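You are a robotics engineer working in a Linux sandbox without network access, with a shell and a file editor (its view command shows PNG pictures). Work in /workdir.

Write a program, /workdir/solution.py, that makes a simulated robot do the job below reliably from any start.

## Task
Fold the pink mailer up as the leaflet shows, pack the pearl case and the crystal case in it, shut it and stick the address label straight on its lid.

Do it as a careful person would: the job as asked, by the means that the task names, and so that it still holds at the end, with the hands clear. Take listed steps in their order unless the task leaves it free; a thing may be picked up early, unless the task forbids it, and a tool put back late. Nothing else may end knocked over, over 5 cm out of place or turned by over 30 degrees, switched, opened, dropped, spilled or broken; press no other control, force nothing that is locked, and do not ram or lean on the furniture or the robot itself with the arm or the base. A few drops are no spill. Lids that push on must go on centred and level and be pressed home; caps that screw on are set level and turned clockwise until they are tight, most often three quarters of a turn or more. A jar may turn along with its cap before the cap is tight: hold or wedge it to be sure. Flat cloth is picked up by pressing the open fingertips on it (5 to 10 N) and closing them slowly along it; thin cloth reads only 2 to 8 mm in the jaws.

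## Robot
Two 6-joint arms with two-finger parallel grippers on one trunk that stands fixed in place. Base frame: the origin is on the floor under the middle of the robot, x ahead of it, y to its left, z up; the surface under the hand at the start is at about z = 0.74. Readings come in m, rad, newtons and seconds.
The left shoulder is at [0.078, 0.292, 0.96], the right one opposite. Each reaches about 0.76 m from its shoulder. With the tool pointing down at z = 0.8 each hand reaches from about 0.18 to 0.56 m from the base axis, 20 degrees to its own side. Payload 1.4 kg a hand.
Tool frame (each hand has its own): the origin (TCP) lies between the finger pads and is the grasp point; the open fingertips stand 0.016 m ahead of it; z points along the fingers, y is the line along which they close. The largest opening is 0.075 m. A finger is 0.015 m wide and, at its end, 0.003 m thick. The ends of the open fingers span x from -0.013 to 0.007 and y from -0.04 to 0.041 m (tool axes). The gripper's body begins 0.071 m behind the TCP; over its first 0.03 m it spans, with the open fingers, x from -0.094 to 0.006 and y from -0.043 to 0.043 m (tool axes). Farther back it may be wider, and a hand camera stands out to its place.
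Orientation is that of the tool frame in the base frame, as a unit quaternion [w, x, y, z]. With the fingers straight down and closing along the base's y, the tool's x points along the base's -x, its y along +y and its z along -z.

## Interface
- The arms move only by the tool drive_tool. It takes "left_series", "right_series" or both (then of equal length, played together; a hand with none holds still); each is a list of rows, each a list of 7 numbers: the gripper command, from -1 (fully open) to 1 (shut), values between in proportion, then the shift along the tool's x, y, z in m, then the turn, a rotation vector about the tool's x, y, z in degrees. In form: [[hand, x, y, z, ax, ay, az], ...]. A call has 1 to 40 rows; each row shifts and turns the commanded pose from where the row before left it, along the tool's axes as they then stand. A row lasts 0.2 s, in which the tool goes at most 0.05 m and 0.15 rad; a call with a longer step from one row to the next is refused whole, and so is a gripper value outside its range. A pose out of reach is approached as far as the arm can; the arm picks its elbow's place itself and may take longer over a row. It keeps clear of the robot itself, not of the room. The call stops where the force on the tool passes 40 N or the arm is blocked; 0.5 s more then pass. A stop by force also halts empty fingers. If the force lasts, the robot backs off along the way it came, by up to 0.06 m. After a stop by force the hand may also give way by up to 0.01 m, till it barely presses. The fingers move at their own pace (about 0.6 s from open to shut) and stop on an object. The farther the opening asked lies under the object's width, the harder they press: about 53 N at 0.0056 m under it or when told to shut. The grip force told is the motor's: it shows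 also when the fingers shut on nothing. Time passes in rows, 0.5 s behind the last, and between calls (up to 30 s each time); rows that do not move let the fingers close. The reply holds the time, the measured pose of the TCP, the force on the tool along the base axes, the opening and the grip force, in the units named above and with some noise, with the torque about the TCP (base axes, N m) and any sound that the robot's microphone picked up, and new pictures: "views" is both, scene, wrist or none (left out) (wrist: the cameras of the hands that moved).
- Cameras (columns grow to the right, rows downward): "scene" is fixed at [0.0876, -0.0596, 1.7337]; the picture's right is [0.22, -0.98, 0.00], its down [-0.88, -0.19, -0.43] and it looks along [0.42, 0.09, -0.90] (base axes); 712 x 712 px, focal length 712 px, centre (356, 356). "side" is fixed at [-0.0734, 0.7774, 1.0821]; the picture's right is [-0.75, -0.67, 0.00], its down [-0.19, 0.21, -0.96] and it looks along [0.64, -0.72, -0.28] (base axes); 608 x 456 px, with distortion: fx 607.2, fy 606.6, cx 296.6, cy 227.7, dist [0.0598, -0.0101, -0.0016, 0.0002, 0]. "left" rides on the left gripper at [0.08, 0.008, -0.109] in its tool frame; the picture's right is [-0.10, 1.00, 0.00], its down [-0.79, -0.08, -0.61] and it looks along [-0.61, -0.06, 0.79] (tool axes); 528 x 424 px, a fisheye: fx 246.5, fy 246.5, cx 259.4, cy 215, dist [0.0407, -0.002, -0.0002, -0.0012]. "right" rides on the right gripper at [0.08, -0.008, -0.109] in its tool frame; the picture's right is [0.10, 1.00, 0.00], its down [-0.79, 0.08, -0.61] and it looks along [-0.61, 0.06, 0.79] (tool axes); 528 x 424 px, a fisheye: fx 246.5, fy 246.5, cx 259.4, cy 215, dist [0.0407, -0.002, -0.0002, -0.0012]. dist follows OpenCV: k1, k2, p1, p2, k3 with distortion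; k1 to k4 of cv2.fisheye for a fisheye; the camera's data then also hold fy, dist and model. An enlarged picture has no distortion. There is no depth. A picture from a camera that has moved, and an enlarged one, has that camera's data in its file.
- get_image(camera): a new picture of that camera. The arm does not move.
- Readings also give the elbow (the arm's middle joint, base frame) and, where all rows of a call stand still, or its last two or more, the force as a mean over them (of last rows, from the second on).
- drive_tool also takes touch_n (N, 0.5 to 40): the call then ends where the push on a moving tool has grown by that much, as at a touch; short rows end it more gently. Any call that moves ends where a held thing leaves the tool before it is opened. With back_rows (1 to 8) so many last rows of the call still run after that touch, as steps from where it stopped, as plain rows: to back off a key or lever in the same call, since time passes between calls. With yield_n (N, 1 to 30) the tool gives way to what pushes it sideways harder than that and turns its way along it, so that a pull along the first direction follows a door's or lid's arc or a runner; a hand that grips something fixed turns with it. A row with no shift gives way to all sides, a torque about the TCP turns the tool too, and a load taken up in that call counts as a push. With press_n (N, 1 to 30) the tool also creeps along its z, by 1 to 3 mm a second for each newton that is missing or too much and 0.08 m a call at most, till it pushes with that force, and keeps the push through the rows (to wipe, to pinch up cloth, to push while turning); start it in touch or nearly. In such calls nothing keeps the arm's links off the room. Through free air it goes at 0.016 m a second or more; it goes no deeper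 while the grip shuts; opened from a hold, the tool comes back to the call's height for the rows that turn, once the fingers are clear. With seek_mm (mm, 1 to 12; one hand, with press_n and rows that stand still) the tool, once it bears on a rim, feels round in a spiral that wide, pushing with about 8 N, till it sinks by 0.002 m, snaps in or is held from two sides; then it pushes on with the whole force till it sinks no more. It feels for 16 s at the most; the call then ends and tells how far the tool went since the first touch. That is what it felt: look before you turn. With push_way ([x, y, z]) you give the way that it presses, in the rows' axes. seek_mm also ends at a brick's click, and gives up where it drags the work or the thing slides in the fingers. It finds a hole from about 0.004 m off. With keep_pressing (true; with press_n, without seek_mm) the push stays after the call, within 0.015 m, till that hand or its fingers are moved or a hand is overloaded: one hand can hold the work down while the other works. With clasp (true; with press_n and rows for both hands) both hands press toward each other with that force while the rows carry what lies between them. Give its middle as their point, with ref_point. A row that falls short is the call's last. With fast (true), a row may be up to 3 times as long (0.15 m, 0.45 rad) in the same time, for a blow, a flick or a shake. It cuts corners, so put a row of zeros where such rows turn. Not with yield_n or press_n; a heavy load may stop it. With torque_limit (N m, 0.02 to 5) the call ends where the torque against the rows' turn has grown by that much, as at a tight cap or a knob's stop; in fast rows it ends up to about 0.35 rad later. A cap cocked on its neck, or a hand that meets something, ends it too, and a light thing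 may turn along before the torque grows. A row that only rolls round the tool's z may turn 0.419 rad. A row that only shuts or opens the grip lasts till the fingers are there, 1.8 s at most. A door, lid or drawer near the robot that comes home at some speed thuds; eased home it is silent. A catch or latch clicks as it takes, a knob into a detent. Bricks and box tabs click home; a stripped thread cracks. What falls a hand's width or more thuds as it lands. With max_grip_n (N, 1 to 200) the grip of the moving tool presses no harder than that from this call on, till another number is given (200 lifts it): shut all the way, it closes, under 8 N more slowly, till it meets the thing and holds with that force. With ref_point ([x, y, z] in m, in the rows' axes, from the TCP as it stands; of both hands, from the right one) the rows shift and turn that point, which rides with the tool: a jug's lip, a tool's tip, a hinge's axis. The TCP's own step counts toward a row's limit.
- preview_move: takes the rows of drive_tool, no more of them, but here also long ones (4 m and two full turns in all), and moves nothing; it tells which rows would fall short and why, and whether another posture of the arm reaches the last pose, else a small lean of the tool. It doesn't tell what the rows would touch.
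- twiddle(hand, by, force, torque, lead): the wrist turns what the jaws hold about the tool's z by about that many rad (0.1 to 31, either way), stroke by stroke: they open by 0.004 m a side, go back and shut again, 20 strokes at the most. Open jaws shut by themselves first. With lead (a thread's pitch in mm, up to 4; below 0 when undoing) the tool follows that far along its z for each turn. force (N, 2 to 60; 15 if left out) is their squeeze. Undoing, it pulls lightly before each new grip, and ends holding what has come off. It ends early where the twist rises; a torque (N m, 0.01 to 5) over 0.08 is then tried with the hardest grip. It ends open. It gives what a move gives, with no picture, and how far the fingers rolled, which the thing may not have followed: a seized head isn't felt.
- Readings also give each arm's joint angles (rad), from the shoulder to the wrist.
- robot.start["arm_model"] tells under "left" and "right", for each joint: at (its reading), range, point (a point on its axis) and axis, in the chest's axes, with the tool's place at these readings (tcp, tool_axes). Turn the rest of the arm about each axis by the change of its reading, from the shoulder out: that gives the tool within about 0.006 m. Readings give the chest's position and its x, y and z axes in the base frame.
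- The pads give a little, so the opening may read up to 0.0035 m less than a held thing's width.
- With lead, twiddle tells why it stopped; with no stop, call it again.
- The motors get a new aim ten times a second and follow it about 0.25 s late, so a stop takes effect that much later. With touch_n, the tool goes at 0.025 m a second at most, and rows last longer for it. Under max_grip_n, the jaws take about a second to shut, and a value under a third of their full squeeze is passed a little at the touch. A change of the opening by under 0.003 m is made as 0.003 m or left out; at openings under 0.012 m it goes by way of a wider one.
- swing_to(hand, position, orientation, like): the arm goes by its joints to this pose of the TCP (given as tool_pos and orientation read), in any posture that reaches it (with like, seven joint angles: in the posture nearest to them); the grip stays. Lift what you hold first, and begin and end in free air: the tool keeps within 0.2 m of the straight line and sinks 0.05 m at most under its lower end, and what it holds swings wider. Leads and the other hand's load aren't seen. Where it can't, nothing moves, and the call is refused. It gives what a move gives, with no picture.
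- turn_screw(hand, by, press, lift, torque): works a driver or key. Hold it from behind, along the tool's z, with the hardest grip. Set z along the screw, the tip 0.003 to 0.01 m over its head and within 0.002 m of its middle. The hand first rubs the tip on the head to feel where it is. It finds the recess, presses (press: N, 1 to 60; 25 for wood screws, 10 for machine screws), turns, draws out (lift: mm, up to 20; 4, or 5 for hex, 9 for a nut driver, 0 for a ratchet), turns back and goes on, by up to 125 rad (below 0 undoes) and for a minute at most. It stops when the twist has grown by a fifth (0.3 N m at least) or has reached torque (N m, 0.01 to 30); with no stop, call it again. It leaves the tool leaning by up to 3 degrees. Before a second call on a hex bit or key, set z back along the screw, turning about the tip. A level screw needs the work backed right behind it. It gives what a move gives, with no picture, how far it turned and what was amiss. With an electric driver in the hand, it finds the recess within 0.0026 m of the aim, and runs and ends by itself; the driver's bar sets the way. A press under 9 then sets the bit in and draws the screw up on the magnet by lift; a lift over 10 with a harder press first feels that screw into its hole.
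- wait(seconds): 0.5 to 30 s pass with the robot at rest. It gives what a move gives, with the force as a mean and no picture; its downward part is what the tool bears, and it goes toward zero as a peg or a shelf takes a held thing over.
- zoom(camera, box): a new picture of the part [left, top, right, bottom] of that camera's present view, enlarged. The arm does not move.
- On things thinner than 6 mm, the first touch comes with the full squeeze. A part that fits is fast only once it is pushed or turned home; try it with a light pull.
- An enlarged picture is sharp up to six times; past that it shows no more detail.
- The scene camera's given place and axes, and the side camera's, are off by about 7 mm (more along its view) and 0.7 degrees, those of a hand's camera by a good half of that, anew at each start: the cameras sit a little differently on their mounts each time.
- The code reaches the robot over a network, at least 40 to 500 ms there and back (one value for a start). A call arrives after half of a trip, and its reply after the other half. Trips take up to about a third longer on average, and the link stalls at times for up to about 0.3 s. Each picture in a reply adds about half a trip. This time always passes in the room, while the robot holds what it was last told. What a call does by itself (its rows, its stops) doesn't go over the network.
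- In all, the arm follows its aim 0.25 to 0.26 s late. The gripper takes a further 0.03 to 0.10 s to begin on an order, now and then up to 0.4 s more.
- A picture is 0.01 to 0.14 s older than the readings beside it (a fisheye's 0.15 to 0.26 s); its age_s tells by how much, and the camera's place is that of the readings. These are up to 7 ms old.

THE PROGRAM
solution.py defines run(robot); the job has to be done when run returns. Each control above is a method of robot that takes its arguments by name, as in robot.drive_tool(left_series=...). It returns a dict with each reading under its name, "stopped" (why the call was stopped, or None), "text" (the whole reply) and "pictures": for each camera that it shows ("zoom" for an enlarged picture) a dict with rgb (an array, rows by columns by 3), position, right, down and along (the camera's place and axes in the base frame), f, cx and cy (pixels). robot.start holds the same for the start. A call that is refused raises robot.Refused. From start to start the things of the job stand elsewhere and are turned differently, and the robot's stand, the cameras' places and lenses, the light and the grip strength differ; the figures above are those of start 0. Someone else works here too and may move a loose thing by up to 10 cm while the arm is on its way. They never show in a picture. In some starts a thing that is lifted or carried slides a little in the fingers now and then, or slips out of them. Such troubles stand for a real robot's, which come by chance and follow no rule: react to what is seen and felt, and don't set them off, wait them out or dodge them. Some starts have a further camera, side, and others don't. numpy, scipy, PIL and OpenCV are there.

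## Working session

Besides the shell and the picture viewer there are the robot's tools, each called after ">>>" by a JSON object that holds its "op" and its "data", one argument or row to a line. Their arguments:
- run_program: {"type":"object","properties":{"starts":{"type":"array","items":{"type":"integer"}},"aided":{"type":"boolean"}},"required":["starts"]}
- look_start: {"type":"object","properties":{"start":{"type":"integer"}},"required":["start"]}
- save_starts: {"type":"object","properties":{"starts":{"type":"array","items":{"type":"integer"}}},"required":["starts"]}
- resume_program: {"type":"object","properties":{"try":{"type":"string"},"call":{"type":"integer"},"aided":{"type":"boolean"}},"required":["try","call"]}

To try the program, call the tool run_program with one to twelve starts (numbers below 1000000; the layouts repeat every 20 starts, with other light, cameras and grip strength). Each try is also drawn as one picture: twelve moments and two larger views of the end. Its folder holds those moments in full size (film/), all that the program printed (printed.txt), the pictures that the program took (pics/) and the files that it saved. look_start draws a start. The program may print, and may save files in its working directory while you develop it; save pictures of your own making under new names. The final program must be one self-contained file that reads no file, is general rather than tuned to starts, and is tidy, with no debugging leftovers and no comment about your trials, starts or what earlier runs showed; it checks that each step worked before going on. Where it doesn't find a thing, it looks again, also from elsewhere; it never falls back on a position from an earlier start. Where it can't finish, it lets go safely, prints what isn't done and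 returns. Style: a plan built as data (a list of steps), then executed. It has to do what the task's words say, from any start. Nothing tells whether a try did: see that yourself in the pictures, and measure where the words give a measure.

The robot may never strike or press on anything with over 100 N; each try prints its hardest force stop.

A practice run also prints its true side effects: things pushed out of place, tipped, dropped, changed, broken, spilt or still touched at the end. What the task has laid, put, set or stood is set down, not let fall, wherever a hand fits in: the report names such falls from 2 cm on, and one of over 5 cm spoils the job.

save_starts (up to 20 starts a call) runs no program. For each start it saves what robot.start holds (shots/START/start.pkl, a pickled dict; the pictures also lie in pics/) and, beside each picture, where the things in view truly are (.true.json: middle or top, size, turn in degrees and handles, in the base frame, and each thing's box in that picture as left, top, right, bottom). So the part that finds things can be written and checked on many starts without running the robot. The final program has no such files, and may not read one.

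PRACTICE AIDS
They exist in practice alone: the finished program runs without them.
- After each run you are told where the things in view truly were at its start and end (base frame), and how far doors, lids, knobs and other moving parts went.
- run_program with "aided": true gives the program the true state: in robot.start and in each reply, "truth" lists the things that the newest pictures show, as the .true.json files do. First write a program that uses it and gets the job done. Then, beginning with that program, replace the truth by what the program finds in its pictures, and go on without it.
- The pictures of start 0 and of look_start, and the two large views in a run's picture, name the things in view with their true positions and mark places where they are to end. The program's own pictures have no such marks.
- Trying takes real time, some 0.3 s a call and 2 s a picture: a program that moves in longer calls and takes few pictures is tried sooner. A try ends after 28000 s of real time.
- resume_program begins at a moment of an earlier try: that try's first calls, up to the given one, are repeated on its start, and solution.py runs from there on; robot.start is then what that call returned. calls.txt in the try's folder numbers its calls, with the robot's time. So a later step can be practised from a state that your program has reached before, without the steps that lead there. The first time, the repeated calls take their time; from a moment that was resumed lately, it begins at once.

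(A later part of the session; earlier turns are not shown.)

>>> {"op": "run_program", "data": {
  "starts": [60,61,62,63,64,65,66,67,68,69],
  "aided": true
}}

```text
start 60: the program ran to its end; ended at 1318 s after 678 calls; force stops 1, the hardest at 40 N; side effects: none; picture: runs/113_start60/film.png
truly, at the start (base frame, m): pink mailer middle [0.447, 0.032, 0.741], turned -81.0 degrees; pearl case middle [0.569, 0.256, 0.748], turned 124.0 degrees; pink mailer inside top [0.451, 0.033, 0.742], turned -81.0 degrees; crystal case middle [0.394, 0.397, 0.748], turned -64.0 degrees; address label middle [0.505, -0.27, 0.815], turned -115.0 degrees; pink mailer right front ear middle [0.386, -0.09, 0.741], turned to -0.0 degrees (shut 90.0, open 0.0); pink mailer front wall middle [0.368, 0.02, 0.741], turned to 0.0 degrees (shut 90.0, open 0.0); pink mailer right outer wall middle [0.465, -0.086, 0.741], turned to -0.0 degrees (shut 90.0, open 0.0); pink mailer right wall top middle [0.469, -0.116, 0.741], turned to 0.0 degrees (shut 90.0, open 0.0); pink mailer right inner wall middle [0.474, -0.145, 0.741], turned to 0.0 degrees (shut 90.0, open 0.0); pink mailer left front ear middle [0.353, 0.131, 0.741], turned to -0.0 degrees (shut 90.0, open 0.0); pink mailer left inner wall middle [0.42, 0.209, 0.741], turned to 0.0 degrees (shut 90.0, open 0.0); pink mailer left wall top middle [0.424, 0.18, 0.741], turned to 0.0 degrees (shut 90.0, open 0.0); pink mailer left outer wall middle [0.429, 0.15, 0.741], turned to -0.0 degrees (shut 90.0, open 0.0); pink mailer right back ear middle [0.541, -0.067, 0.741], turned to 0.0 degrees (shut 90.0, open 0.0); pink mailer back wall middle [0.525, 0.044, 0.741], turned to -0.0 degrees (shut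 90.0, open 0.0)
truly, at the end (base frame, m): pink mailer middle [0.317, -0.001, 0.741], turned -92.0 degrees; pink mailer inside top [0.321, -0.002, 0.742], turned -92.0 degrees; address label middle [0.317, -0.022, 0.795], turned -92.0 degrees; pink mailer left wall top middle [0.32, 0.088, 0.796], turned to 93.5 degrees (shut 90.0, open 0.0); label feeder middle [0.544, -0.288, 0.777], turned -115.0 degrees; pink mailer right wall top middle [0.314, -0.091, 0.796], turned to 83.7 degrees (shut 90.0, open 0.0); pink mailer left outer wall middle [0.32, 0.091, 0.769], turned to 89.5 degrees (shut 90.0, open 0.0); pink mailer left lid wing middle [0.32, 0.081, 0.774], turned to 90.4 degrees (shut 90.0, open 0.0); pink mailer left front ear middle [0.291, 0.089, 0.767], turned to 89.5 degrees (shut 90.0, open 0.0); pink mailer left inner wall middle [0.32, 0.085, 0.769], turned to 85.8 degrees (shut 90.0, open 0.0); pink mailer right outer wall middle [0.313, -0.094, 0.769], turned to 89.5 degrees (shut 90.0, open 0.0); pink mailer right lid wing middle [0.314, -0.084, 0.774], turned to 90.2 degrees (shut 90.0, open 0.0); pink mailer right inner wall middle [0.314, -0.088, 0.77], turned to 95.5 degrees (shut 90.0, open 0.0); pink mailer lid middle [0.317, -0.001, 0.794], turned to 91.2 degrees (shut 90.0, open 0.0); pink mailer back wall middle [0.369, -0.003, 0.769], turned to 91.2 degrees (shut 90.0, open 0.0); pink mailer front wall middle [0.264, 0.001, 0.768], turned to 89.2 degrees (shut 90.0, open 0.0)
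truly, parts that move: pink mailer right front ear turns from 90 (shut) to 0 (open) degrees: -0 at the start, -14.3 to 159.8 on the way, 89.5 at the end; pink mailer front wall turns from 90 (shut) to 0 (open) degrees: 0 at the start, 0 to 142.9 on the way, 89.2 at the end; pink mailer right outer wall turns from 90 (shut) to 0 (open) degrees: -0 at the start, -0.1 to 90.6 on the way, 89.5 at the end; pink mailer right wall top turns from 90 (shut) to 0 (open) degrees: 0 at the start, -1.4 to 85.5 on the way, 83.7 at the end; pink mailer right inner wall turns from 90 (shut) to 0 (open) degrees: 0 at the start, 0 to 130.6 on the way, 95.5 at the end; pink mailer left front ear turns from 90 (shut) to 0 (open) degrees: -0 at the start, -14.3 to 158.6 on the way, 89.5 at the end; pink mailer left inner wall turns from 90 (shut) to 0 (open) degrees: 0 at the start, 0 to 135.2 on the way, 85.8 at the end; pink mailer left wall top turns from 90 (shut) to 0 (open) degrees: 0 at the start, -1.2 to 94.9 on the way, 93.5 at the end

start 61: the program ran to its end; ended at 133 s after 80 calls; force stops 0; side effects: none; picture: runs/113_start61/film.png
truly, at the start (base frame, m): pink mailer middle [0.361, -0.129, 0.741], turned -109.0 degrees; pearl case middle [0.492, 0.115, 0.748], turned -180.0 degrees; pink mailer inside top [0.365, -0.13, 0.742], turned -109.0 degrees; crystal case middle [0.619, 0.053, 0.748], turned -18.0 degrees; address label middle [0.53, -0.431, 0.815], turned -93.0 degrees; pink mailer right outer wall middle [0.322, -0.242, 0.741], turned to -0.0 degrees (shut 90.0, open 0.0); pink mailer right wall top middle [0.312, -0.27, 0.741], turned to 0.0 degrees (shut 90.0, open 0.0); pink mailer right back ear middle [0.398, -0.26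, 0.741], turned to 0.0 degrees (shut 90.0, open 0.0); pink mailer right inner wall middle [0.302, -0.298, 0.741], turned to 0.0 degrees (shut 90.0, open 0.0); pink mailer right front ear middle [0.25, -0.209, 0.741], turned to -0.0 degrees (shut 90.0, open 0.0); pink mailer back wall middle [0.436, -0.155, 0.741], turned to -0.0 degrees (shut 90.0, open 0.0); pink mailer right lid wing middle [0.477, -0.278, 0.741], turned to 0.0 degrees (shut 90.0, open 0.0); pink mailer front wall middle [0.286, -0.103, 0.741], turned to 0.0 degrees (shut 90.0, open 0.0); pink mailer lid middle [0.51, -0.181, 0.741], turned to -0.0 degrees (shut 90.0, open 0.0); pink mailer left back ear middle [0.471, -0.049, 0.741], turned to 0.0 degrees (shut 90.0, open 0.0); pink mailer left outer wall middle [0.4, -0.016, 0.741], turned to -0.0 degrees (shut 90.0, open 0.0)
truly, at the end (base frame, m): pink mailer middle [0.361, -0.129, 0.741], turned -109.0 degrees; pearl case middle [0.492, 0.115, 0.748], turned -180.0 degrees; pink mailer inside top [0.365, -0.13, 0.742], turned -109.0 degrees; crystal case middle [0.619, 0.053, 0.748], turned -18.0 degrees; address label middle [0.53, -0.431, 0.815], turned -93.0 degrees; pink mailer back wall middle [0.436, -0.155, 0.741], turned to -0.0 degrees (shut 90.0, open 0.0); pink mailer lid middle [0.51, -0.181, 0.741], turned to -0.0 degrees (shut 90.0, open 0.0); pink mailer right back ear middle [0.398, -0.26, 0.741], turned to 0.0 degrees (shut 90.0, open 0.0); pink mailer left back ear middle [0.471, -0.049, 0.741], turned to 0.0 degrees (shut 90.0, open 0.0); pink mailer right lid wing middle [0.477, -0.278, 0.741], turned to 0.0 degrees (shut 90.0, open 0.0); pink mailer left lid wing middle [0.544, -0.085, 0.741], turned to 0.0 degrees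 (shut 90.0, open 0.0); pink mailer right outer wall middle [0.322, -0.242, 0.741], turned to -0.0 degrees (shut 90.0, open 0.0); pink mailer left outer wall middle [0.4, -0.016, 0.741], turned to -0.0 degrees (shut 90.0, open 0.0); pink mailer front wall middle [0.286, -0.103, 0.741], turned to 0.0 degrees (shut 90.0, open 0.0); pink mailer tuck flap middle [0.58, -0.205, 0.741], turned to -0.0 degrees (shut 90.0, open 0.0); pink mailer right wall top middle [0.312, -0.27, 0.741], turned to 0.0 degrees (shut 90.0, open 0.0)
truly, parts that move: pink mailer right outer wall turns from 90 (shut) to 0 (open) degrees: -0 at the start, -0 to -0 on the way, -0 at the end; pink mailer right wall top turns from 90 (shut) to 0 (open) degrees: 0 at the start, 0 to 0 on the way, 0 at the end; pink mailer right back ear turns from 90 (shut) to 0 (open) degrees: 0 at the start, 0 to 0 on the way, 0 at the end; pink mailer right inner wall turns from 90 (shut) to 0 (open) degrees: 0 at the start, 0 to 0 on the way, 0 at the end; pink mailer right front ear turns from 90 (shut) to 0 (open) degrees: -0 at the start, -0 to -0 on the way, -0 at the end; pink mailer back wall turns from 90 (shut) to 0 (open) degrees: -0 at the start, -0 to -0 on the way, -0 at the end; pink mailer right lid wing turns from 90 (shut) to 0 (open) degrees: 0 at the start, 0 to 0 on the way, 0 at the end; pink mailer front wall turns from 90 (shut) to 0 (open) degrees: 0 at the start, 0 to 0 on the way, 0 at the end

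start 62: the program ran to its end; ended at 1966 s after 858 calls; force stops 0; side effects: none; picture: runs/113_start62/film.png
truly, at the start (base frame, m): pink mailer middle [0.278, -0.149, 0.741], turned -158.0 degrees; pearl case middle [0.35, 0.066, 0.748], turned -157.0 degrees; pink mailer inside top [0.279, -0.153, 0.742], turned -158.0 degrees; crystal case middle [0.565, 0.102, 0.748], turned -16.0 degrees; address label middle [0.141, -0.522, 0.815], turned -166.0 degrees; pink mailer lid middle [0.337, -0.295, 0.741], turned to -0.0 degrees (shut 90.0, open 0.0); pink mailer tuck flap middle [0.366, -0.364, 0.741], turned to -0.0 degrees (shut 90.0, open 0.0); pink mailer back wall middle [0.308, -0.223, 0.741], turned to -0.0 degrees (shut 90.0, open 0.0); pink mailer right lid wing middle [0.243, -0.335, 0.741], turned to 0.0 degrees (shut 90.0, open 0.0); pink mailer left lid wing middle [0.432, -0.257, 0.741], turned to 0.0 degrees (shut 90.0, open 0.0); pink mailer right back ear middle [0.204, -0.263, 0.741], turned to 0.0 degrees (shut 90.0, open 0.0); pink mailer left back ear middle [0.411, -0.179, 0.741], turned to 0.0 degrees (shut 90.0, open 0.0); pink mailer right outer wall middle [0.167, -0.194, 0.741], turned to -0.0 degrees (shut 90.0, open 0.0); pink mailer left outer wall middle [0.388, -0.104, 0.741], turned to -0.0 degrees (shut 90.0, open 0.0); pink mailer right wall top middle [0.139, -0.205, 0.741], turned to 0.0 degrees (shut 90.0, open 0.0); pink mailer left wall top middle [0.416, -0.092, 0.741], turned to 0.0 degrees (shut 90.0, open 0.0)
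truly, at the end (base frame, m): pink mailer middle [0.378, -0.062, 0.741], turned -93.0 degrees; pearl case middle [0.5, 0.2, 0.748], turned -159.0 degrees; pink mailer inside top [0.382, -0.062, 0.742], turned -93.0 degrees; crystal case middle [0.565, 0.102, 0.748], turned -16.0 degrees; address label middle [0.141, -0.522, 0.815], turned -166.0 degrees; pink mailer right lid wing middle [0.426, -0.167, 0.848], turned to 0.1 degrees (shut 90.0, open 0.0); pink mailer left lid wing middle [0.438, 0.037, 0.848], turned to -0.2 degrees (shut 90.0, open 0.0); pink mailer right inner wall middle [0.368, -0.241, 0.741], turned to 0.0 degrees (shut 90.0, open 0.0); pink mailer left wall top middle [0.383, 0.028, 0.796], turned to 85.9 degrees (shut 90.0, open 0.0); pink mailer right wall top middle [0.37, -0.211, 0.741], turned to -0.1 degrees (shut 90.0, open 0.0); pink mailer left front ear middle [0.352, 0.029, 0.768], turned to 89.4 degrees (shut 90.0, open 0.0); pink mailer right back ear middle [0.403, -0.155, 0.767], turned to 83.6 degrees (shut 90.0, open 0.0); pink mailer right front ear middle [0.332, -0.167, 0.768], turned to 35.1 degrees (shut 90.0, open 0.0); pink mailer left outer wall middle [0.383, 0.03, 0.769], turned to 89.5 degrees (shut 90.0, open 0.0); pink mailer right outer wall middle [0.371, -0.181, 0.741], turned to 0.1 degrees (shut 90.0, open 0.0); pink mailer left inner wall middle [0.383, 0.024, 0.769], turned to 93.3 degrees (shut 90.0, open 0.0)
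truly, parts that move: pink mailer lid turns from 90 (shut) to 0 (open) degrees: -0 at the start, -1.2 to 0.1 on the way, -0.5 at the end; pink mailer tuck flap turns from 90 (shut) to 0 (open) degrees: -0 at the start, -0 to 0.3 on the way, 0.1 at the end; pink mailer back wall turns from 90 (shut) to 0 (open) degrees: -0 at the start, -0.1 to 91.4 on the way, 89.2 at the end; pink mailer right lid wing turns from 90 (shut) to 0 (open) degrees: 0 at the start, 0 to 0.4 on the way, 0.1 at the end; pink mailer left lid wing turns from 90 (shut) to 0 (open) degrees: 0 at the start, -0.3 to 0.4 on the way, -0.2 at the end; pink mailer right back ear turns from 90 (shut) to 0 (open) degrees: 0 at the start, 0 to 155.9 on the way, 83.6 at the end; pink mailer left back ear turns from 90 (shut) to 0 (open) degrees: 0 at the start, -0.1 to 162.5 on the way, 89.4 at the end; pink mailer right outer wall turns from 90 (shut) to 0 (open) degrees: -0 at the start, -0 to 0.4 on the way, 0.1 at the end

start 63: the program ran to its end; ended at 1493 s after 771 calls; force stops 1, the hardest at 40 N; side effects: none; picture: runs/113_start63/film.png
truly, at the start (base frame, m): pink mailer middle [0.367, 0.02, 0.741], turned 134.0 degrees; pearl case middle [0.463, 0.297, 0.748], turned 81.0 degrees; pink mailer inside top [0.364, 0.017, 0.742], turned 134.0 degrees; crystal case middle [0.331, 0.356, 0.748], turned 149.0 degrees; address label middle [0.522, -0.228, 0.815], turned -98.0 degrees; pink mailer right front ear middle [0.345, 0.154, 0.741], turned to -0.0 degrees (shut 90.0, open 0.0); pink mailer right inner wall middle [0.242, 0.148, 0.741], turned to 0.0 degrees (shut 90.0, open 0.0); pink mailer right wall top middle [0.263, 0.127, 0.741], turned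 to 0.0 degrees (shut 90.0, open 0.0); pink mailer right outer wall middle [0.284, 0.105, 0.741], turned to -0.0 degrees (shut 90.0, open 0.0); pink mailer front wall middle [0.424, 0.075, 0.741], turned to 0.0 degrees (shut 90.0, open 0.0); pink mailer right back ear middle [0.233, 0.046, 0.741], turned to 0.0 degrees (shut 90.0, open 0.0); pink mailer back wall middle [0.31, -0.036, 0.741], turned to -0.0 degrees (shut 90.0, open 0.0); pink mailer left lid wing middle [0.324, -0.164, 0.741], turned to 0.0 degrees (shut 90.0, open 0.0); pink mailer right lid wing middle [0.182, -0.018, 0.741], turned to 0.0 degrees (shut 90.0, open 0.0); pink mailer tuck flap middle [0.2, -0.142, 0.741], turned to -0.0 degrees (shut 90.0, open 0.0); pink mailer left front ear middle [0.501, -0.006, 0.741], turned to -0.0 degrees (shut 90.0, open 0.0)
truly, at the end (base frame, m): pink mailer middle [0.364, -0.012, 0.741], turned -92.0 degrees; pink mailer inside top [0.368, -0.012, 0.742], turned -92.0 degrees; address label middle [0.364, -0.035, 0.795], turned -92.0 degrees; pink mailer right wall top middle [0.36, -0.102, 0.796], turned to 83.9 degrees (shut 90.0, open 0.0); pink mailer left wall top middle [0.368, 0.077, 0.796], turned to 83.1 degrees (shut 90.0, open 0.0); label feeder middle [0.564, -0.234, 0.777], turned -98.0 degrees; pink mailer right outer wall middle [0.36, -0.104, 0.769], turned to 89.5 degrees (shut 90.0, open 0.0); pink mailer left front ear middle [0.338, 0.078, 0.767], turned to 89.5 degrees (shut 90.0, open 0.0); pink mailer left outer wall middle [0.368, 0.08, 0.769], turned to 89.5 degrees (shut 90.0, open 0.0); pink mailer right inner wall middle [0.36, -0.098, 0.77], turned to 95.3 degrees (shut 90.0, open 0.0); pink mailer right lid wing middle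 [0.36, -0.094, 0.774], turned to 91.4 degrees (shut 90.0, open 0.0); pink mailer left lid wing middle [0.367, 0.07, 0.774], turned to 89.3 degrees (shut 90.0, open 0.0); pink mailer left inner wall middle [0.368, 0.074, 0.77], turned to 96.1 degrees (shut 90.0, open 0.0); pink mailer lid middle [0.364, -0.012, 0.794], turned to 91.2 degrees (shut 90.0, open 0.0); pink mailer back wall middle [0.416, -0.015, 0.769], turned to 91.2 degrees (shut 90.0, open 0.0); pink mailer front wall middle [0.311, -0.01, 0.768], turned to 89.2 degrees (shut 90.0, open 0.0)
truly, parts that move: pink mailer right front ear turns from 90 (shut) to 0 (open) degrees: -0 at the start, -17.5 to 162.9 on the way, 89.5 at the end; pink mailer right inner wall turns from 90 (shut) to 0 (open) degrees: 0 at the start, -0.1 to 134.4 on the way, 95.3 at the end; pink mailer right wall top turns from 90 (shut) to 0 (open) degrees: 0 at the start, -2.1 to 85.7 on the way, 83.9 at the end; pink mailer right outer wall turns from 90 (shut) to 0 (open) degrees: -0 at the start, -0.2 to 90.5 on the way, 89.5 at the end; pink mailer front wall turns from 90 (shut) to 0 (open) degrees: 0 at the start, 0 to 143.8 on the way, 89.2 at the end; pink mailer right back ear turns from 90 (shut) to 0 (open) degrees: 0 at the start, 0 to 154.4 on the way, 89.5 at the end; pink mailer back wall turns from 90 (shut) to 0 (open) degrees: -0 at the start, -0.5 to 91.4 on the way, 91.2 at the end; pink mailer left lid wing turns from 90 (shut) to 0 (open) degrees: 0 at the start, 0 to 152.3 on the way, 89.3 at the end

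start 64: the program ran to its end; ended at 984 s after 550 calls; force stops 0; side effects: none; picture: runs/113_start64/film.png
truly, at the start (base frame, m): pink mailer middle [0.337, 0.062, 0.741], turned -176.0 degrees; pearl case middle [0.447, 0.237, 0.748], turned -33.0 degrees; pink mailer inside top [0.338, 0.058, 0.742], turned -176.0 degrees; crystal case middle [0.293, 0.25, 0.748], turned -67.0 degrees; address label middle [0.241, -0.32, 0.815], turned -83.0 degrees; pink mailer lid middle [0.349, -0.095, 0.741], turned to -0.0 degrees (shut 90.0, open 0.0); pink mailer back wall middle [0.343, -0.017, 0.741], turned to -0.0 degrees (shut 90.0, open 0.0); pink mailer right lid wing middle [0.247, -0.104, 0.741], turned to 0.0 degrees (shut 90.0, open 0.0); pink mailer tuck flap middle [0.354, -0.17, 0.741], turned to -0.0 degrees (shut 90.0, open 0.0); pink mailer right back ear middle [0.232, -0.024, 0.741], turned to 0.0 degrees (shut 90.0, open 0.0); pink mailer left lid wing middle [0.451, -0.089, 0.741], turned to 0.0 degrees (shut 90.0, open 0.0); pink mailer front wall middle [0.332, 0.141, 0.741], turned to 0.0 degrees (shut 90.0, open 0.0); pink mailer left back ear middle [0.455, -0.007, 0.741], turned to 0.0 degrees (shut 90.0, open 0.0); pink mailer left front ear middle [0.443, 0.148, 0.741], turned to -0.0 degrees (shut 90.0, open 0.0); pink mailer right front ear middle [0.22, 0.132, 0.741], turned to -0.0 degrees (shut 90.0, open 0.0); pink mailer right outer wall middle [0.218, 0.054, 0.741], turned to -0.0 degrees (shut 90.0, open 0.0)
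truly, at the end (base frame, m): pink mailer middle [0.383, 0.003, 0.741], turned -90.0 degrees; pearl case middle [0.447, 0.349, 0.748], turned -80.0 degrees; pink mailer inside top [0.387, 0.003, 0.742], turned -90.0 degrees; crystal case middle [0.274, 0.35, 0.748], turned -80.0 degrees; address label middle [0.241, -0.32, 0.815], turned -83.0 degrees; pink mailer right lid wing middle [0.436, -0.098, 0.848], turned to 0.4 degrees (shut 90.0, open 0.0); pink mailer left lid wing middle [0.435, 0.106, 0.848], turned to -1.4 degrees (shut 90.0, open 0.0); pink mailer right inner wall middle [0.385, -0.174, 0.752], turned to 20.6 degrees (shut 90.0, open 0.0); label feeder middle [0.284, -0.315, 0.777], turned -83.0 degrees; pink mailer left wall top middle [0.383, 0.093, 0.796], turned to 86.1 degrees (shut 90.0, open 0.0); pink mailer right wall top middle [0.385, -0.146, 0.742], turned to -0.7 degrees (shut 90.0, open 0.0); pink mailer left front ear middle [0.352, 0.093, 0.768], turned to 89.4 degrees (shut 90.0, open 0.0); pink mailer left outer wall middle [0.383, 0.096, 0.769], turned to 89.5 degrees (shut 90.0, open 0.0); pink mailer right back ear middle [0.413, -0.084, 0.767], turned to 93.5 degrees (shut 90.0, open 0.0); pink mailer right outer wall middle [0.384, -0.116, 0.742], turned to 0.9 degrees (shut 90.0, open 0.0); pink mailer left inner wall middle [0.383, 0.09, 0.769], turned to 93.1 degrees (shut 90.0, open 0.0)
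truly, parts that move: pink mailer lid turns from 90 (shut) to 0 (open) degrees: -0 at the start, -1.3 to 0.1 on the way, -1.3 at the end; pink mailer back wall turns from 90 (shut) to 0 (open) degrees: -0 at the start, -0.5 to 91.9 on the way, 90.9 at the end; pink mailer right lid wing turns from 90 (shut) to 0 (open) degrees: 0 at the start, 0 to 0.5 on the way, 0.4 at the end; pink mailer tuck flap turns from 90 (shut) to 0 (open) degrees: -0 at the start, -0 to 0.4 on the way, 0.3 at the end; pink mailer right back ear turns from 90 (shut) to 0 (open) degrees: 0 at the start, 0 to 157.4 on the way, 93.5 at the end; pink mailer left lid wing turns from 90 (shut) to 0 (open) degrees: 0 at the start, -3.9 to 0.9 on the way, -1.4 at the end; pink mailer front wall turns from 90 (shut) to 0 (open) degrees: 0 at the start, 0 to 143.5 on the way, 87.7 at the end; pink mailer left back ear turns from 90 (shut) to 0 (open) degrees: 0 at the start, 0 to 156.4 on the way, 89.5 at the end

start 65: the program ran to its end; ended at 1639 s after 820 calls; force stops 0; side effects: none; picture: runs/113_start65/film.png
truly, at the start (base frame, m): pink mailer middle [0.309, 0.01, 0.741], turned -111.0 degrees; pearl case middle [0.498, 0.19, 0.748], turned -151.0 degrees; pink mailer inside top [0.312, 0.009, 0.742], turned -111.0 degrees; crystal case middle [0.366, 0.315, 0.748], turned 56.0 degrees; address label middle [0.394, -0.329, 0.815], turned -105.0 degrees; pink mailer right back ear middle [0.342, -0.122, 0.741], turned to 0.0 degrees (shut 90.0, open 0.0); pink mailer left inner wall middle [0.373, 0.177, 0.741], turned to 0.0 degrees (shut 90.0, open 0.0); pink mailer right outer wall middle [0.266, -0.102, 0.741], turned to -0.0 degrees (shut 90.0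, open 0.0); pink mailer left wall top middle [0.362, 0.15, 0.741], turned to 0.0 degrees (shut 90.0, open 0.0); pink mailer right wall top middle [0.255, -0.13, 0.741], turned to 0.0 degrees (shut 90.0, open 0.0); pink mailer left outer wall middle [0.351, 0.122, 0.741], turned to -0.0 degrees (shut 90.0, open 0.0); pink mailer right inner wall middle [0.245, -0.157, 0.741], turned to 0.0 degrees (shut 90.0, open 0.0); pink mailer left front ear middle [0.276, 0.142, 0.741], turned to -0.0 degrees (shut 90.0, open 0.0); pink mailer right lid wing middle [0.42, -0.142, 0.741], turned to 0.0 degrees (shut 90.0, open 0.0); pink mailer back wall middle [0.383, -0.018, 0.741], turned to -0.0 degrees (shut 90.0, open 0.0); pink mailer right front ear middle [0.196, -0.067, 0.741], turned to -0.0 degrees (shut 90.0, open 0.0)
truly, at the end (base frame, m): pink mailer middle [0.328, 0.002, 0.741], turned -86.0 degrees; pink mailer inside top [0.332, 0.002, 0.742], turned -86.0 degrees; address label middle [0.331, -0.016, 0.795], turned -86.0 degrees; label feeder middle [0.435, -0.34, 0.777], turned -105.0 degrees; pink mailer left wall top middle [0.322, 0.092, 0.796], turned to 85.2 degrees (shut 90.0, open 0.0); pink mailer right wall top middle [0.334, -0.087, 0.796], turned to 82.1 degrees (shut 90.0, open 0.0); pink mailer left outer wall middle [0.322, 0.094, 0.769], turned to 89.5 degrees (shut 90.0, open 0.0); pink mailer left lid wing middle [0.322, 0.084, 0.774], turned to 90.0 degrees (shut 90.0, open 0.0); pink mailer left inner wall middle [0.322, 0.088, 0.77], turned to 94.0 degrees (shut 90.0, open 0.0); pink mailer left front ear middle [0.292, 0.089, 0.767], turned to 89.4 degrees (shut 90.0, open 0.0); pink mailer right outer wall middle [0.334, -0.09,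 0.769], turned to 89.5 degrees (shut 90.0, open 0.0); pink mailer right inner wall middle [0.334, -0.084, 0.77], turned to 97.1 degrees (shut 90.0, open 0.0); pink mailer right lid wing middle [0.333, -0.08, 0.774], turned to 89.8 degrees (shut 90.0, open 0.0); pink mailer right front ear middle [0.304, -0.089, 0.767], turned to 89.5 degrees (shut 90.0, open 0.0); pink mailer lid middle [0.328, 0.002, 0.794], turned to 91.2 degrees (shut 90.0, open 0.0); pink mailer back wall middle [0.379, 0.006, 0.769], turned to 91.3 degrees (shut 90.0, open 0.0)
truly, parts that move: pink mailer right back ear turns from 90 (shut) to 0 (open) degrees: 0 at the start, 0 to 160 on the way, 89.5 at the end; pink mailer left inner wall turns from 90 (shut) to 0 (open) degrees: 0 at the start, 0 to 129.7 on the way, 94 at the end; pink mailer right outer wall turns from 90 (shut) to 0 (open) degrees: -0 at the start, -0.2 to 90.5 on the way, 89.5 at the end; pink mailer left wall top turns from 90 (shut) to 0 (open) degrees: 0 at the start, -4 to 86.6 on the way, 85.2 at the end; pink mailer right wall top turns from 90 (shut) to 0 (open) degrees: 0 at the start, -1.6 to 84.5 on the way, 82.1 at the end; pink mailer left outer wall turns from 90 (shut) to 0 (open) degrees: -0 at the start, -0.2 to 90.5 on the way, 89.5 at the end; pink mailer right inner wall turns from 90 (shut) to 0 (open) degrees: 0 at the start, 0 to 139.3 on the way, 97.1 at the end; pink mailer left front ear turns from 90 (shut) to 0 (open) degrees: -0 at the start, -24.9 to 158.9 on the way, 89.4 at the end

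start 66: the program ran to its end; ended at 1670 s after 810 calls; force stops 4, the hardest at 40 N; side effects: none; picture: runs/113_start66/film.png
truly, at the start (base frame, m): pink mailer middle [0.317, -0.095, 0.741], turned -2.0 degrees; pearl case middle [0.557, 0.241, 0.748], turned -165.0 degrees; pink mailer inside top [0.317, -0.091, 0.742], turned -2.0 degrees; crystal case middle [0.273, 0.255, 0.748], turned -124.0 degrees; address label middle [0.536, -0.3, 0.815], turned -114.0 degrees; pink mailer front wall middle [0.315, -0.174, 0.741], turned to 0.0 degrees (shut 90.0, open 0.0); pink mailer right front ear middle [0.427, -0.176, 0.741], turned to -0.0 degrees (shut 90.0, open 0.0); pink mailer right outer wall middle [0.437, -0.099, 0.741], turned to -0.0 degrees (shut 90.0, open 0.0); pink mailer tuck flap middle [0.324, 0.137, 0.741], turned to -0.0 degrees (shut 90.0, open 0.0); pink mailer right wall top middle [0.467, -0.1, 0.741], turned to 0.0 degrees (shut 90.0, open 0.0); pink mailer lid middle [0.322, 0.062, 0.741], turned to -0.0 degrees (shut 90.0, open 0.0); pink mailer left front ear middle [0.203, -0.17, 0.741], turned to -0.0 degrees (shut 90.0, open 0.0); pink mailer right inner wall middle [0.496, -0.1, 0.741], turned to 0.0 degrees (shut 90.0, open 0.0); pink mailer back wall middle [0.319, -0.016, 0.741], turned to -0.0 degrees (shut 90.0, open 0.0); pink mailer left lid wing middle [0.219, 0.066, 0.741], turned to 0.0 degrees (shut 90.0, open 0.0); pink mailer right back ear middle [0.431, -0.02, 0.741], turned to 0.0 degrees (shut 90.0, open 0.0)
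truly, at the end (base frame, m): pink mailer middle [0.388, -0.036, 0.741], turned -129.0 degrees; pearl case middle [0.557, 0.241, 0.748], turned -165.0 degrees; pink mailer inside top [0.391, -0.038, 0.742], turned -129.0 degrees; crystal case middle [0.273, 0.255, 0.748], turned -124.0 degrees; address label middle [0.536, -0.3, 0.815], turned -114.0 degrees; pink mailer right lid wing middle [0.42, -0.193, 0.82], turned to 0.2 degrees (shut 90.0, open 0.0); pink mailer tuck flap middle [0.523, -0.145, 0.875], turned to 0.1 degrees (shut 90.0, open 0.0); pink mailer right back ear middle [0.37, -0.143, 0.775], turned to 74.8 degrees (shut 90.0, open 0.0); pink mailer lid middle [0.484, -0.114, 0.819], turned to -0.3 degrees (shut 90.0, open 0.0); label feeder middle [0.576, -0.317, 0.777], turned -114.0 degrees; pink mailer right inner wall middle [0.276, -0.174, 0.751], turned to 19.2 degrees (shut 90.0, open 0.0); pink mailer left front ear middle [0.42, 0.056, 0.77], turned to 85.9 degrees (shut 90.0, open 0.0); pink mailer left inner wall middle [0.452, 0.042, 0.798], turned to 66.0 degrees (shut 90.0, open 0.0); pink mailer left wall top middle [0.468, 0.062, 0.787], turned to 43.4 degrees (shut 90.0, open 0.0); pink mailer right wall top middle [0.294, -0.152, 0.742], turned to -0.1 degrees (shut 90.0, open 0.0); pink mailer right outer wall middle [0.313, -0.129, 0.742], turned to 0.6 degrees (shut 90.0, open 0.0)
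truly, parts that move: pink mailer front wall turns from 90 (shut) to 0 (open) degrees: 0 at the start, 0 to 144.5 on the way, 82.1 at the end; pink mailer right front ear turns from 90 (shut) to 0 (open) degrees: -0 at the start, -19.6 to 162.3 on the way, 95.3 at the end; pink mailer right outer wall turns from 90 (shut) to 0 (open) degrees: -0 at the start, -0.1 to 1.2 on the way, 0.6 at the end; pink mailer tuck flap turns from 90 (shut) to 0 (open) degrees: -0 at the start, -0 to 0.3 on the way, 0.1 at the end; pink mailer right wall top turns from 90 (shut) to 0 (open) degrees: 0 at the start, -1.8 to 0.9 on the way, -0.1 at the end; pink mailer lid turns from 90 (shut) to 0 (open) degrees: -0 at the start, -1 to 0.2 on the way, -0.3 at the end; pink mailer left front ear turns from 90 (shut) to 0 (open) degrees: -0 at the start, -19.6 to 162.5 on the way, 85.9 at the end; pink mailer right inner wall turns from 90 (shut) to 0 (open) degrees: 0 at the start, -0.1 to 44.4 on the way, 19.2 at the end

start 67: the program ran to its end; ended at 1118 s after 563 calls; force stops 0; side effects: none; picture: runs/113_start67/film.png
truly, at the start (base frame, m): pink mailer middle [0.25, -0.116, 0.741], turned -114.0 degrees; pearl case middle [0.266, 0.149, 0.748], turned -55.0 degrees; pink mailer inside top [0.253, -0.117, 0.742], turned -114.0 degrees; crystal case middle [0.412, 0.093, 0.748], turned -143.0 degrees; address label middle [0.459, -0.461, 0.815], turned -64.0 degrees; pink mailer left wall top middle [0.311, 0.021, 0.741], turned to 0.0 degrees (shut 90.0, open 0.0); pink mailer left front ear middle [0.224, 0.018, 0.741], turned to -0.0 degrees (shut 90.0, open 0.0); pink mailer left outer wall middle [0.299, -0.007, 0.741], turned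 to -0.0 degrees (shut 90.0, open 0.0); pink mailer left inner wall middle [0.323, 0.048, 0.741], turned to 0.0 degrees (shut 90.0, open 0.0); pink mailer left back ear middle [0.367, -0.045, 0.741], turned to 0.0 degrees (shut 90.0, open 0.0); pink mailer front wall middle [0.178, -0.083, 0.741], turned to 0.0 degrees (shut 90.0, open 0.0); pink mailer right back ear middle [0.275, -0.25, 0.741], turned to 0.0 degrees (shut 90.0, open 0.0); pink mailer right lid wing middle [0.353, -0.274, 0.741], turned to 0.0 degrees (shut 90.0, open 0.0); pink mailer back wall middle [0.323, -0.148, 0.741], turned to -0.0 degrees (shut 90.0, open 0.0); pink mailer lid middle [0.394, -0.18, 0.741], turned to -0.0 degrees (shut 90.0, open 0.0); pink mailer right outer wall middle [0.201, -0.225, 0.741], turned to -0.0 degrees (shut 90.0, open 0.0)
truly, at the end (base frame, m): pink mailer middle [0.315, 0.11, 0.741], turned -106.0 degrees; pearl case middle [0.274, 0.348, 0.748], turned -100.0 degrees; pink mailer inside top [0.319, 0.109, 0.743], turned -106.0 degrees; crystal case middle [0.476, 0.274, 0.748], turned -180.0 degrees; address label middle [0.459, -0.461, 0.815], turned -64.0 degrees; pink mailer front wall middle [0.263, 0.126, 0.768], turned to 85.4 degrees (shut 90.0, open 0.0); pink mailer left front ear middle [0.292, 0.234, 0.767], turned to -7.3 degrees (shut 90.0, open 0.0); pink mailer left back ear middle [0.415, 0.173, 0.764], turned to 91.8 degrees (shut 90.0, open 0.0); pink mailer left outer wall middle [0.349, 0.225, 0.741], turned to 0.0 degrees (shut 90.0, open 0.0); pink mailer right inner wall middle [0.265, -0.06, 0.75], turned to 19.4 degrees (shut 90.0, open 0.0); pink mailer left wall top middle [0.357, 0.254, 0.741], turned to 0.3 degrees (shut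 90.0, open 0.0); pink mailer left inner wall middle [0.365, 0.281, 0.749], turned to 15.6 degrees (shut 90.0, open 0.0); pink mailer right front ear middle [0.229, 0.019, 0.767], turned to -7.3 degrees (shut 90.0, open 0.0); pink mailer back wall middle [0.392, 0.088, 0.741], turned to -0.0 degrees (shut 90.0, open 0.0); pink mailer right wall top middle [0.273, -0.033, 0.741], turned to 0.5 degrees (shut 90.0, open 0.0); pink mailer right back ear middle [0.365, 0.004, 0.764], turned to 92.0 degrees (shut 90.0, open 0.0)
truly, parts that move: pink mailer left wall top turns from 90 (shut) to 0 (open) degrees: 0 at the start, -3.4 to 1.1 on the way, 0.3 at the end; pink mailer left front ear turns from 90 (shut) to 0 (open) degrees: -0 at the start, -19.4 to 0.1 on the way, -7.3 at the end; pink mailer left outer wall turns from 90 (shut) to 0 (open) degrees: -0 at the start, -0.2 to 0.3 on the way, 0 at the end; pink mailer left inner wall turns from 90 (shut) to 0 (open) degrees: 0 at the start, -0.4 to 44.4 on the way, 15.6 at the end; pink mailer left back ear turns from 90 (shut) to 0 (open) degrees: 0 at the start, 0 to 155.6 on the way, 91.8 at the end; pink mailer front wall turns from 90 (shut) to 0 (open) degrees: 0 at the start, 0 to 144.4 on the way, 85.4 at the end; pink mailer right back ear turns from 90 (shut) to 0 (open) degrees: 0 at the start, 0 to 154.7 on the way, 92 at the end; pink mailer right lid wing turns from 90 (shut) to 0 (open) degrees: 0 at the start, -0.1 to 0.4 on the way, 0.4 at the end

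start 68: the program ran to its end; ended at 330 s after 222 calls; force stops 0; side effects: none; picture: runs/113_start68/film.png
truly, at the start (base frame, m): pink mailer middle [0.341, 0.09, 0.741], turned -108.0 degrees; pearl case middle [0.389, 0.361, 0.748], turned -78.0 degrees; pink mailer inside top [0.345, 0.089, 0.742], turned -108.0 degrees; crystal case middle [0.506, 0.306, 0.748], turned 82.0 degrees; address label middle [0.568, -0.261, 0.815], turned -61.0 degrees; pink mailer right outer wall middle [0.304, -0.024, 0.741], turned to -0.0 degrees (shut 90.0, open 0.0); pink mailer right wall top middle [0.295, -0.052, 0.741], turned to 0.0 degrees (shut 90.0, open 0.0); pink mailer right front ear middle [0.232, 0.008, 0.741], turned to -0.0 degrees (shut 90.0, open 0.0); pink mailer right inner wall middle [0.286, -0.08, 0.741], turned to 0.0 degrees (shut 90.0, open 0.0); pink mailer right back ear middle [0.38, -0.04, 0.741], turned to 0.0 degrees (shut 90.0, open 0.0); pink mailer left front ear middle [0.301, 0.221, 0.741], turned to -0.0 degrees (shut 90.0, open 0.0); pink mailer front wall middle [0.266, 0.115, 0.741], turned to 0.0 degrees (shut 90.0, open 0.0); pink mailer left outer wall middle [0.378, 0.204, 0.741], turned to -0.0 degrees (shut 90.0, open 0.0); pink mailer left wall top middle [0.387, 0.232, 0.741], turned to 0.0 degrees (shut 90.0, open 0.0); pink mailer left inner wall middle [0.396, 0.26, 0.741], turned to 0.0 degrees (shut 90.0, open 0.0); pink mailer back wall middle [0.417, 0.065, 0.741], turned to -0.0 degrees (shut 90.0, open 0.0)
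truly, at the end (base frame, m): pink mailer middle [0.341, 0.09, 0.741], turned -108.0 degrees; pearl case middle [0.389, 0.361, 0.748], turned -78.0 degrees; pink mailer inside top [0.345, 0.089, 0.742], turned -108.0 degrees; crystal case middle [0.506, 0.306, 0.748], turned 82.0 degrees; address label middle [0.568, -0.261, 0.815], turned -61.0 degrees; pink mailer left back ear middle [0.45, 0.172, 0.741], turned to 0.0 degrees (shut 90.0, open 0.0); pink mailer left outer wall middle [0.378, 0.204, 0.741], turned to -0.0 degrees (shut 90.0, open 0.0); pink mailer back wall middle [0.417, 0.065, 0.741], turned to -0.0 degrees (shut 90.0, open 0.0); pink mailer left wall top middle [0.387, 0.232, 0.741], turned to 0.0 degrees (shut 90.0, open 0.0); pink mailer left lid wing middle [0.523, 0.138, 0.741], turned to 0.0 degrees (shut 90.0, open 0.0); pink mailer left inner wall middle [0.396, 0.26, 0.741], turned to 0.0 degrees (shut 90.0, open 0.0); pink mailer lid middle [0.491, 0.041, 0.741], turned to -0.0 degrees (shut 90.0, open 0.0); pink mailer left front ear middle [0.301, 0.221, 0.741], turned to -0.0 degrees (shut 90.0, open 0.0); pink mailer front wall middle [0.266, 0.115, 0.741], turned to 0.0 degrees (shut 90.0, open 0.0); pink mailer tuck flap middle [0.562, 0.018, 0.741], turned to -0.0 degrees (shut 90.0, open 0.0); pink mailer right back ear middle [0.38, -0.04, 0.741], turned to 0.0 degrees (shut 90.0, open 0.0)
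truly, parts that move: pink mailer right outer wall turns from 90 (shut) to 0 (open) degrees: -0 at the start, -0 to -0 on the way, -0 at the end; pink mailer right wall top turns from 90 (shut) to 0 (open) degrees: 0 at the start, 0 to 0 on the way, 0 at the end; pink mailer right front ear turns from 90 (shut) to 0 (open) degrees: -0 at the start, -0 to -0 on the way, -0 at the end; pink mailer right inner wall turns from 90 (shut) to 0 (open) degrees: 0 at the start, 0 to 0 on the way, 0 at the end; pink mailer right back ear turns from 90 (shut) to 0 (open) degrees: 0 at the start, 0 to 0 on the way, 0 at the end; pink mailer left front ear turns from 90 (shut) to 0 (open) degrees: -0 at the start, -0 to -0 on the way, -0 at the end; pink mailer front wall turns from 90 (shut) to 0 (open) degrees: 0 at the start, 0 to 0 on the way, 0 at the end; pink mailer left outer wall turns from 90 (shut) to 0 (open) degrees: -0 at the start, -0 to -0 on the way, -0 at the end

start 69: the program ran to its end; ended at 1499 s after 787 calls; force stops 0; side effects: none; picture: runs/113_start69/film.png
truly, at the start (base frame, m): pink mailer middle [0.276, 0.035, 0.741], turned -88.0 degrees; pearl case middle [0.256, 0.308, 0.748], turned -136.0 degrees; pink mailer inside top [0.28, 0.035, 0.742], turned -88.0 degrees; crystal case middle [0.437, 0.226, 0.748], turned 108.0 degrees; address label middle [0.314, -0.338, 0.815], turned -90.0 degrees; pink mailer right outer wall middle [0.281, -0.085, 0.741], turned to -0.0 degrees (shut 90.0, open 0.0); pink mailer left inner wall middle [0.27, 0.214, 0.741], turned to 0.0 degrees (shut 90.0, open 0.0); pink mailer right wall top middle [0.282, -0.115, 0.741], turned to 0.0 degrees (shut 90.0, open 0.0);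 pink mailer left back ear middle [0.35, 0.149, 0.741], turned to 0.0 degrees (shut 90.0, open 0.0); pink mailer right front ear middle [0.202, -0.08, 0.741], turned to -0.0 degrees (shut 90.0, open 0.0); pink mailer left wall top middle [0.271, 0.184, 0.741], turned to 0.0 degrees (shut 90.0, open 0.0); pink mailer right inner wall middle [0.283, -0.144, 0.741], turned to 0.0 degrees (shut 90.0, open 0.0); pink mailer right back ear middle [0.358, -0.074, 0.741], turned to 0.0 degrees (shut 90.0, open 0.0); pink mailer left lid wing middle [0.431, 0.142, 0.741], turned to 0.0 degrees (shut 90.0, open 0.0); pink mailer left outer wall middle [0.272, 0.154, 0.741], turned to -0.0 degrees (shut 90.0, open 0.0); pink mailer front wall middle [0.197, 0.032, 0.741], turned to 0.0 degrees (shut 90.0, open 0.0)
truly, at the end (base frame, m): pink mailer middle [0.345, 0.003, 0.741], turned -86.0 degrees; pink mailer inside top [0.349, 0.003, 0.742], turned -86.0 degrees; address label middle [0.347, -0.018, 0.795], turned -85.0 degrees; label feeder middle [0.357, -0.338, 0.777], turned -91.0 degrees; pink mailer left wall top middle [0.338, 0.092, 0.796], turned to 82.4 degrees (shut 90.0, open 0.0); pink mailer right wall top middle [0.352, -0.086, 0.796], turned to 81.5 degrees (shut 90.0, open 0.0); pink mailer left outer wall middle [0.338, 0.095, 0.769], turned to 89.5 degrees (shut 90.0, open 0.0); pink mailer left inner wall middle [0.338, 0.089, 0.77], turned to 96.8 degrees (shut 90.0, open 0.0); pink mailer left lid wing middle [0.338, 0.084, 0.774], turned to 92.0 degrees (shut 90.0, open 0.0); pink mailer left front ear middle [0.308, 0.09, 0.767], turned to 89.5 degrees (shut 90.0, open 0.0); pink mailer right outer wall middle [0.352, -0.089, 0.769], turned to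 89.5 degrees (shut 90.0, open 0.0); pink mailer right inner wall middle [0.351, -0.083, 0.77], turned to 97.6 degrees (shut 90.0, open 0.0); pink mailer right lid wing middle [0.351, -0.079, 0.774], turned to 90.3 degrees (shut 90.0, open 0.0); pink mailer right front ear middle [0.322, -0.089, 0.767], turned to 89.5 degrees (shut 90.0, open 0.0); pink mailer lid middle [0.345, 0.003, 0.794], turned to 91.2 degrees (shut 90.0, open 0.0); pink mailer front wall middle [0.292, -0.001, 0.768], turned to 89.2 degrees (shut 90.0, open 0.0)
truly, parts that move: pink mailer right outer wall turns from 90 (shut) to 0 (open) degrees: -0 at the start, -0.1 to 90.5 on the way, 89.5 at the end; pink mailer left inner wall turns from 90 (shut) to 0 (open) degrees: 0 at the start, 0 to 133.3 on the way, 96.8 at the end; pink mailer right wall top turns from 90 (shut) to 0 (open) degrees: 0 at the start, -1.7 to 83.7 on the way, 81.5 at the end; pink mailer left back ear turns from 90 (shut) to 0 (open) degrees: 0 at the start, 0 to 158.1 on the way, 89.5 at the end; pink mailer right front ear turns from 90 (shut) to 0 (open) degrees: -0 at the start, -7.6 to 160.4 on the way, 89.5 at the end; pink mailer left wall top turns from 90 (shut) to 0 (open) degrees: 0 at the start, -1.3 to 83.7 on the way, 82.4 at the end; pink mailer right inner wall turns from 90 (shut) to 0 (open) degrees: 0 at the start, 0 to 131 on the way, 97.6 at the end; pink mailer right back ear turns from 90 (shut) to 0 (open) degrees: 0 at the start, 0 to 157.6 on the way, 89.5 at the end
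```

```bash
cd /workdir/dev; cat sm; ./sm 113 | cut -c1-900
```

```text
#!/usr/bin/env python3
"""sm RUN.. [-from N]: very short log"""
import sys,glob,re
a=sys.argv[1:]; frm=0
if '-from' in a: frm=int(a[-1]); a=a[:-2]
for r in a:
  for d in sorted(glob.glob(f'/workdir/runs/{r}*')):
    out=[]; st=0; last=''; prev=None
    for l in open(d+'/log.txt'):
        m=re.match(r'\[(\d+)\] +(.*)',l.rstrip())
        if not m: continue
        n,t=m.groups(); o=None
        if t.startswith('=== step'): st=int(t.split()[2]); o=f'#{st}'; 
        elif t.startswith('drag'): o='d' if 'mailer' in t else 'F'
        elif t.startswith('stow'): o='S'+t[5]
        elif t.startswith('TROUBLE'): o=f'T[{n}:'+t[8:].replace('the ','').replace(' stands at','').replace(' degrees','')[:60]+']'
        elif t.startswith('!!'):
            if 'held thing left' in t and st in(12,13,14,17,18,19,20): continue
            o='click'*t.count('click') if 'heard: click' in t else f'![{n}:'+re.sub(r'[\[\]\']|stopped in |the |; commanded.*','',t[3:])[:60]+']'
            key=re.sub(r'\d','',o)
            if key==prev: continue
        elif t.startswith('look'):
            w=t.split(); q=float(w[4][1:]); dd=[abs(int(x)) for x in w[2][1:].split(',')]
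            if q<0.7 or max(dd[:2])>30: o=f'L[{n}:{w[2]} {w[4]}]'
        elif re.match('g[LR] ',t):
            w=t.split(); v=[abs(float(x)) for x in w[1].split(',')]
            if max(v)>4.5 or float(w[2][1:])<0.55: o=f'{w[0]}[{n}:{w[1]} {w[2]}]'
        elif t.startswith(('in ','Traceback','END','GIVEN','pinch','note')): o='{'+t[:230]+'}'
        elif t.startswith('at ') and float(t.split('q')[-1])<0.7: o='{'+t+'}'
        if o and st>=frm: out.append(o); prev=re.sub(r'\d','',o)
    s=' '.join(out); s=re.sub(r'(#\d+ (d )*)+(?=#)',lambda m:'d'*m[0].count('d')+' ' if 'd' in m[0] else '',s)
    print(d.split('/')[-1],s,f'[{n} calls]')
113_start60 d #4 d ![131:row 11 (left hand): force on tool passed its limit at 40 N (] T[131:a hand was stopped: stopped in row 11 (left hand): force on ] dd #8 d T[253:front 4] #13 clickclick #14 clickclick #21 {pinch Pinch(hand='right', side=1, tilt=35, roll=0) 0.005} d L[617:d33,0,-1 q0.68] {note left on feeder 0.0} #22 L[650:d-1,-0,-0 q0.69] {in label 20,2,-0.3 e-2,-0,-0.1 q0.95} #23 {in label 20,2,-0.3 e-2,-0,-0.1 q0.95} d L[665:d-44,-2,-2 q0.78] {in label 20,2,-0.2 e-0,-0,-0.4 q0.95} {END OK} [678 calls]
113_start61 #0 T[15:a pose lies out of left arm's reach] T[28:a pose lies out of left arm's reach] T[41:a pose lies out of left arm's reach] T[54:a pose lies out of left arm's reach] T[67:a pose lies out of left arm's reach] T[80:a pose lies out of left arm's reach] {GIVEN UP} [80 calls]
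113_start62 #2 Sp d #4 d d d L[159:d-46,37,-19 q0.84] d d ![172:"right hand out of reach, approached as far as arm can: row ] T[172:a pose lies out of right arm's reach] d d d #8 T[294:front 1] d T[326:front 4] T[347:front 9] #13 clickclick #14 {note way l 1 at 27/29 ends 31 14 b20} T[561:right wall has not clicked home] T[620:right wall has not clicked home] T[679:right wall has not clicked home] T[738:right wall has not clicked home] T[797:right wall has not clicked home] T[856:right wall has not clicked home] {GIVEN UP} [856 calls]
113_start63 #2 d d ![86:row 20 (left hand): force on tool passed its limit at 40 N (] T[86:a hand was stopped: stopped in row 20 (left hand): force on ] #3 d d gR[137:1.0,-0.2,0.0 q0.43] #4 T[169:left back ear 4] dd #8 T[275:front 4] T[296:front 6] T[317:front 3] T[338:front 5] #10 gR[394:1.7,-3.5,0.0 q0.39] #13 clickclick #14 clickclick #15 Sc #21 {pinch Pinch(hand='right', side=1, tilt=35, roll=0) 0.005} {note left on feeder 0.0} #22 {in label 23,1,-0.3 e-1,-0,-0.7 q0.91} #23 {in label 23,1,-0.3 e-1,-0,-0.7 q0.90} {in label 23,1,-0.2 e-1,-0,-0.7 q0.91} {END OK} [771 calls]
113_start64 #2 Sp d L[154:d2,32,-28 q0.88] #3 Sc d #6 d T[282:right back ear 6] #8 T[336:front 9] #13 clickclick T[510:left wall has not locked] T[518:left wall has not locked] T[526:left wall has not locked] T[534:left wall has not locked] T[542:left wall has not locked] T[550:left wall has not locked] {GIVEN UP} [550 calls]
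113_start65 d #4 T[132:left back ear 5] dd #8 T[241:front 2] d #13 clickclick #14 clickclick #15 Sc #16 F gL[561:0.9,-13.4,0.0 q0.14] T[570:mailer is not where it was] L[574:d-16,-58,-7 q0.83] Sp #21 {pinch Pinch(hand='right', side=1, tilt=35, roll=0) 0.005} d {note left on feeder 0.0} #22 {in label 19,3,0.1 e-1,-1,-0.2 q0.95} #23 {in label 19,3,0.1 e-1,-1,-0.2 q0.95} d L[807:d-34,2,4 q0.83] {in label 19,3,0.1 e-1,-1,0.1 q0.94} {END OK} [820 calls]
113_start66 #2 d ![75:row 24 (right hand): force on tool passed its limit at 40 N ] T[75:a hand was stopped: stopped in row 24 (right hand): force on] L[85:d4,43,-42 q0.87] d ![89:row 3 (right hand): force on tool passed its limit at 40 N (] T[89:a hand was stopped: stopped in row 3 (right hand): force on ] d #4 ![148:row 10 (left hand): force on tool passed its limit at 40 N (] T[148:a hand was stopped: stopped in row 10 (left hand): force on ] d d #8 ![251:row 12 (left hand): force on tool passed its limit at 40 N (] T[251:a hand was stopped: stopped in row 12 (left hand): force on ] T[274:front 9] #13 T[455:left wall has not clicked home] T[524:left wall has not clicked home] T[595:left wall has not clicked home] T[664:left wall has not clicked home] T[735:left wall has not clicked home] T[807:left wall has not clicked home] {GIVEN UP} [807 calls]
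113_start67 d #4 Sp Sc d #5 d L[248:d-34,15,-12 q0.84] d dd #8 d T[356:front 6] dd #10 {at pearl n4 e17,-24,77.5 q0.31} {at pearl n8 e17,-23,77.5 q0.32} {at pearl n12 e-21,-15,-79.2 q0.37} {at pearl n16 e17,-22,79.1 q0.39} T[433:pearl case is not to be seen] {at pearl n4 e-0,0,-1.2 q0.64} {at pearl n8 e-21,-16,-76.6 q0.34} {at pearl n12 e207,-75,-77.9 q0.53} {at pearl n16 e-20,-15,-81.8 q0.40} T[459:pearl case is not to be seen] {at pearl n4 e1,1,-1.2 q0.64} {at pearl n8 e-21,-16,-76.1 q0.35} {at pearl n12 e-21,-15,-77.3 q0.36} {at pearl n16 e-20,-15,-81.5 q0.40} T[485:pearl case is not to be seen] {at pearl n4 e0,0,-1.6 q0.68} {at pearl n8 e-21,-16,-76.7 q0.34} {at pearl n12 e-21,-15,-78.1 q0.36} {at pearl n16 e17,-23,77.3 q0.38} T[511:pearl case is not to be seen] {at pearl n4 e-1,1,1.9 q0.67} {at pearl n8 e-21,-15,-77.0 q0.34} {at pearl n12 e207,-75,-79.0 q0.53} {at pearl n16 e17,-23,
113_start68 #0 T[39:a pose lies out of right arm's reach] T[76:a pose lies out of right arm's reach] T[113:a pose lies out of right arm's reach] T[148:a pose lies out of right arm's reach] T[185:a pose lies out of right arm's reach] T[222:a pose lies out of right arm's reach] {GIVEN UP} [222 calls]
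113_start69 d #4 T[127:left back ear 3] #6 T[179:right back ear 6] #8 d T[243:front 6] #13 clickclick #14 clickclick #15 Sc gL[515:-1.1,-0.3,0.0 q0.52] #16 Sp #21 {pinch Pinch(hand='right', side=1, tilt=35, roll=20) 0.005} d L[725:d31,3,10 q0.74] {note left on feeder 0.0} #22 {in label 21,2,0.8 e-3,1,0.0 q0.94} #23 {in label 21,2,0.8 e-3,1,0.0 q0.94} d L[774:d-37,3,2 q0.79] {in label 21,1,0.8 e-2,1,0.3 q0.95} {END OK} [787 calls]
```

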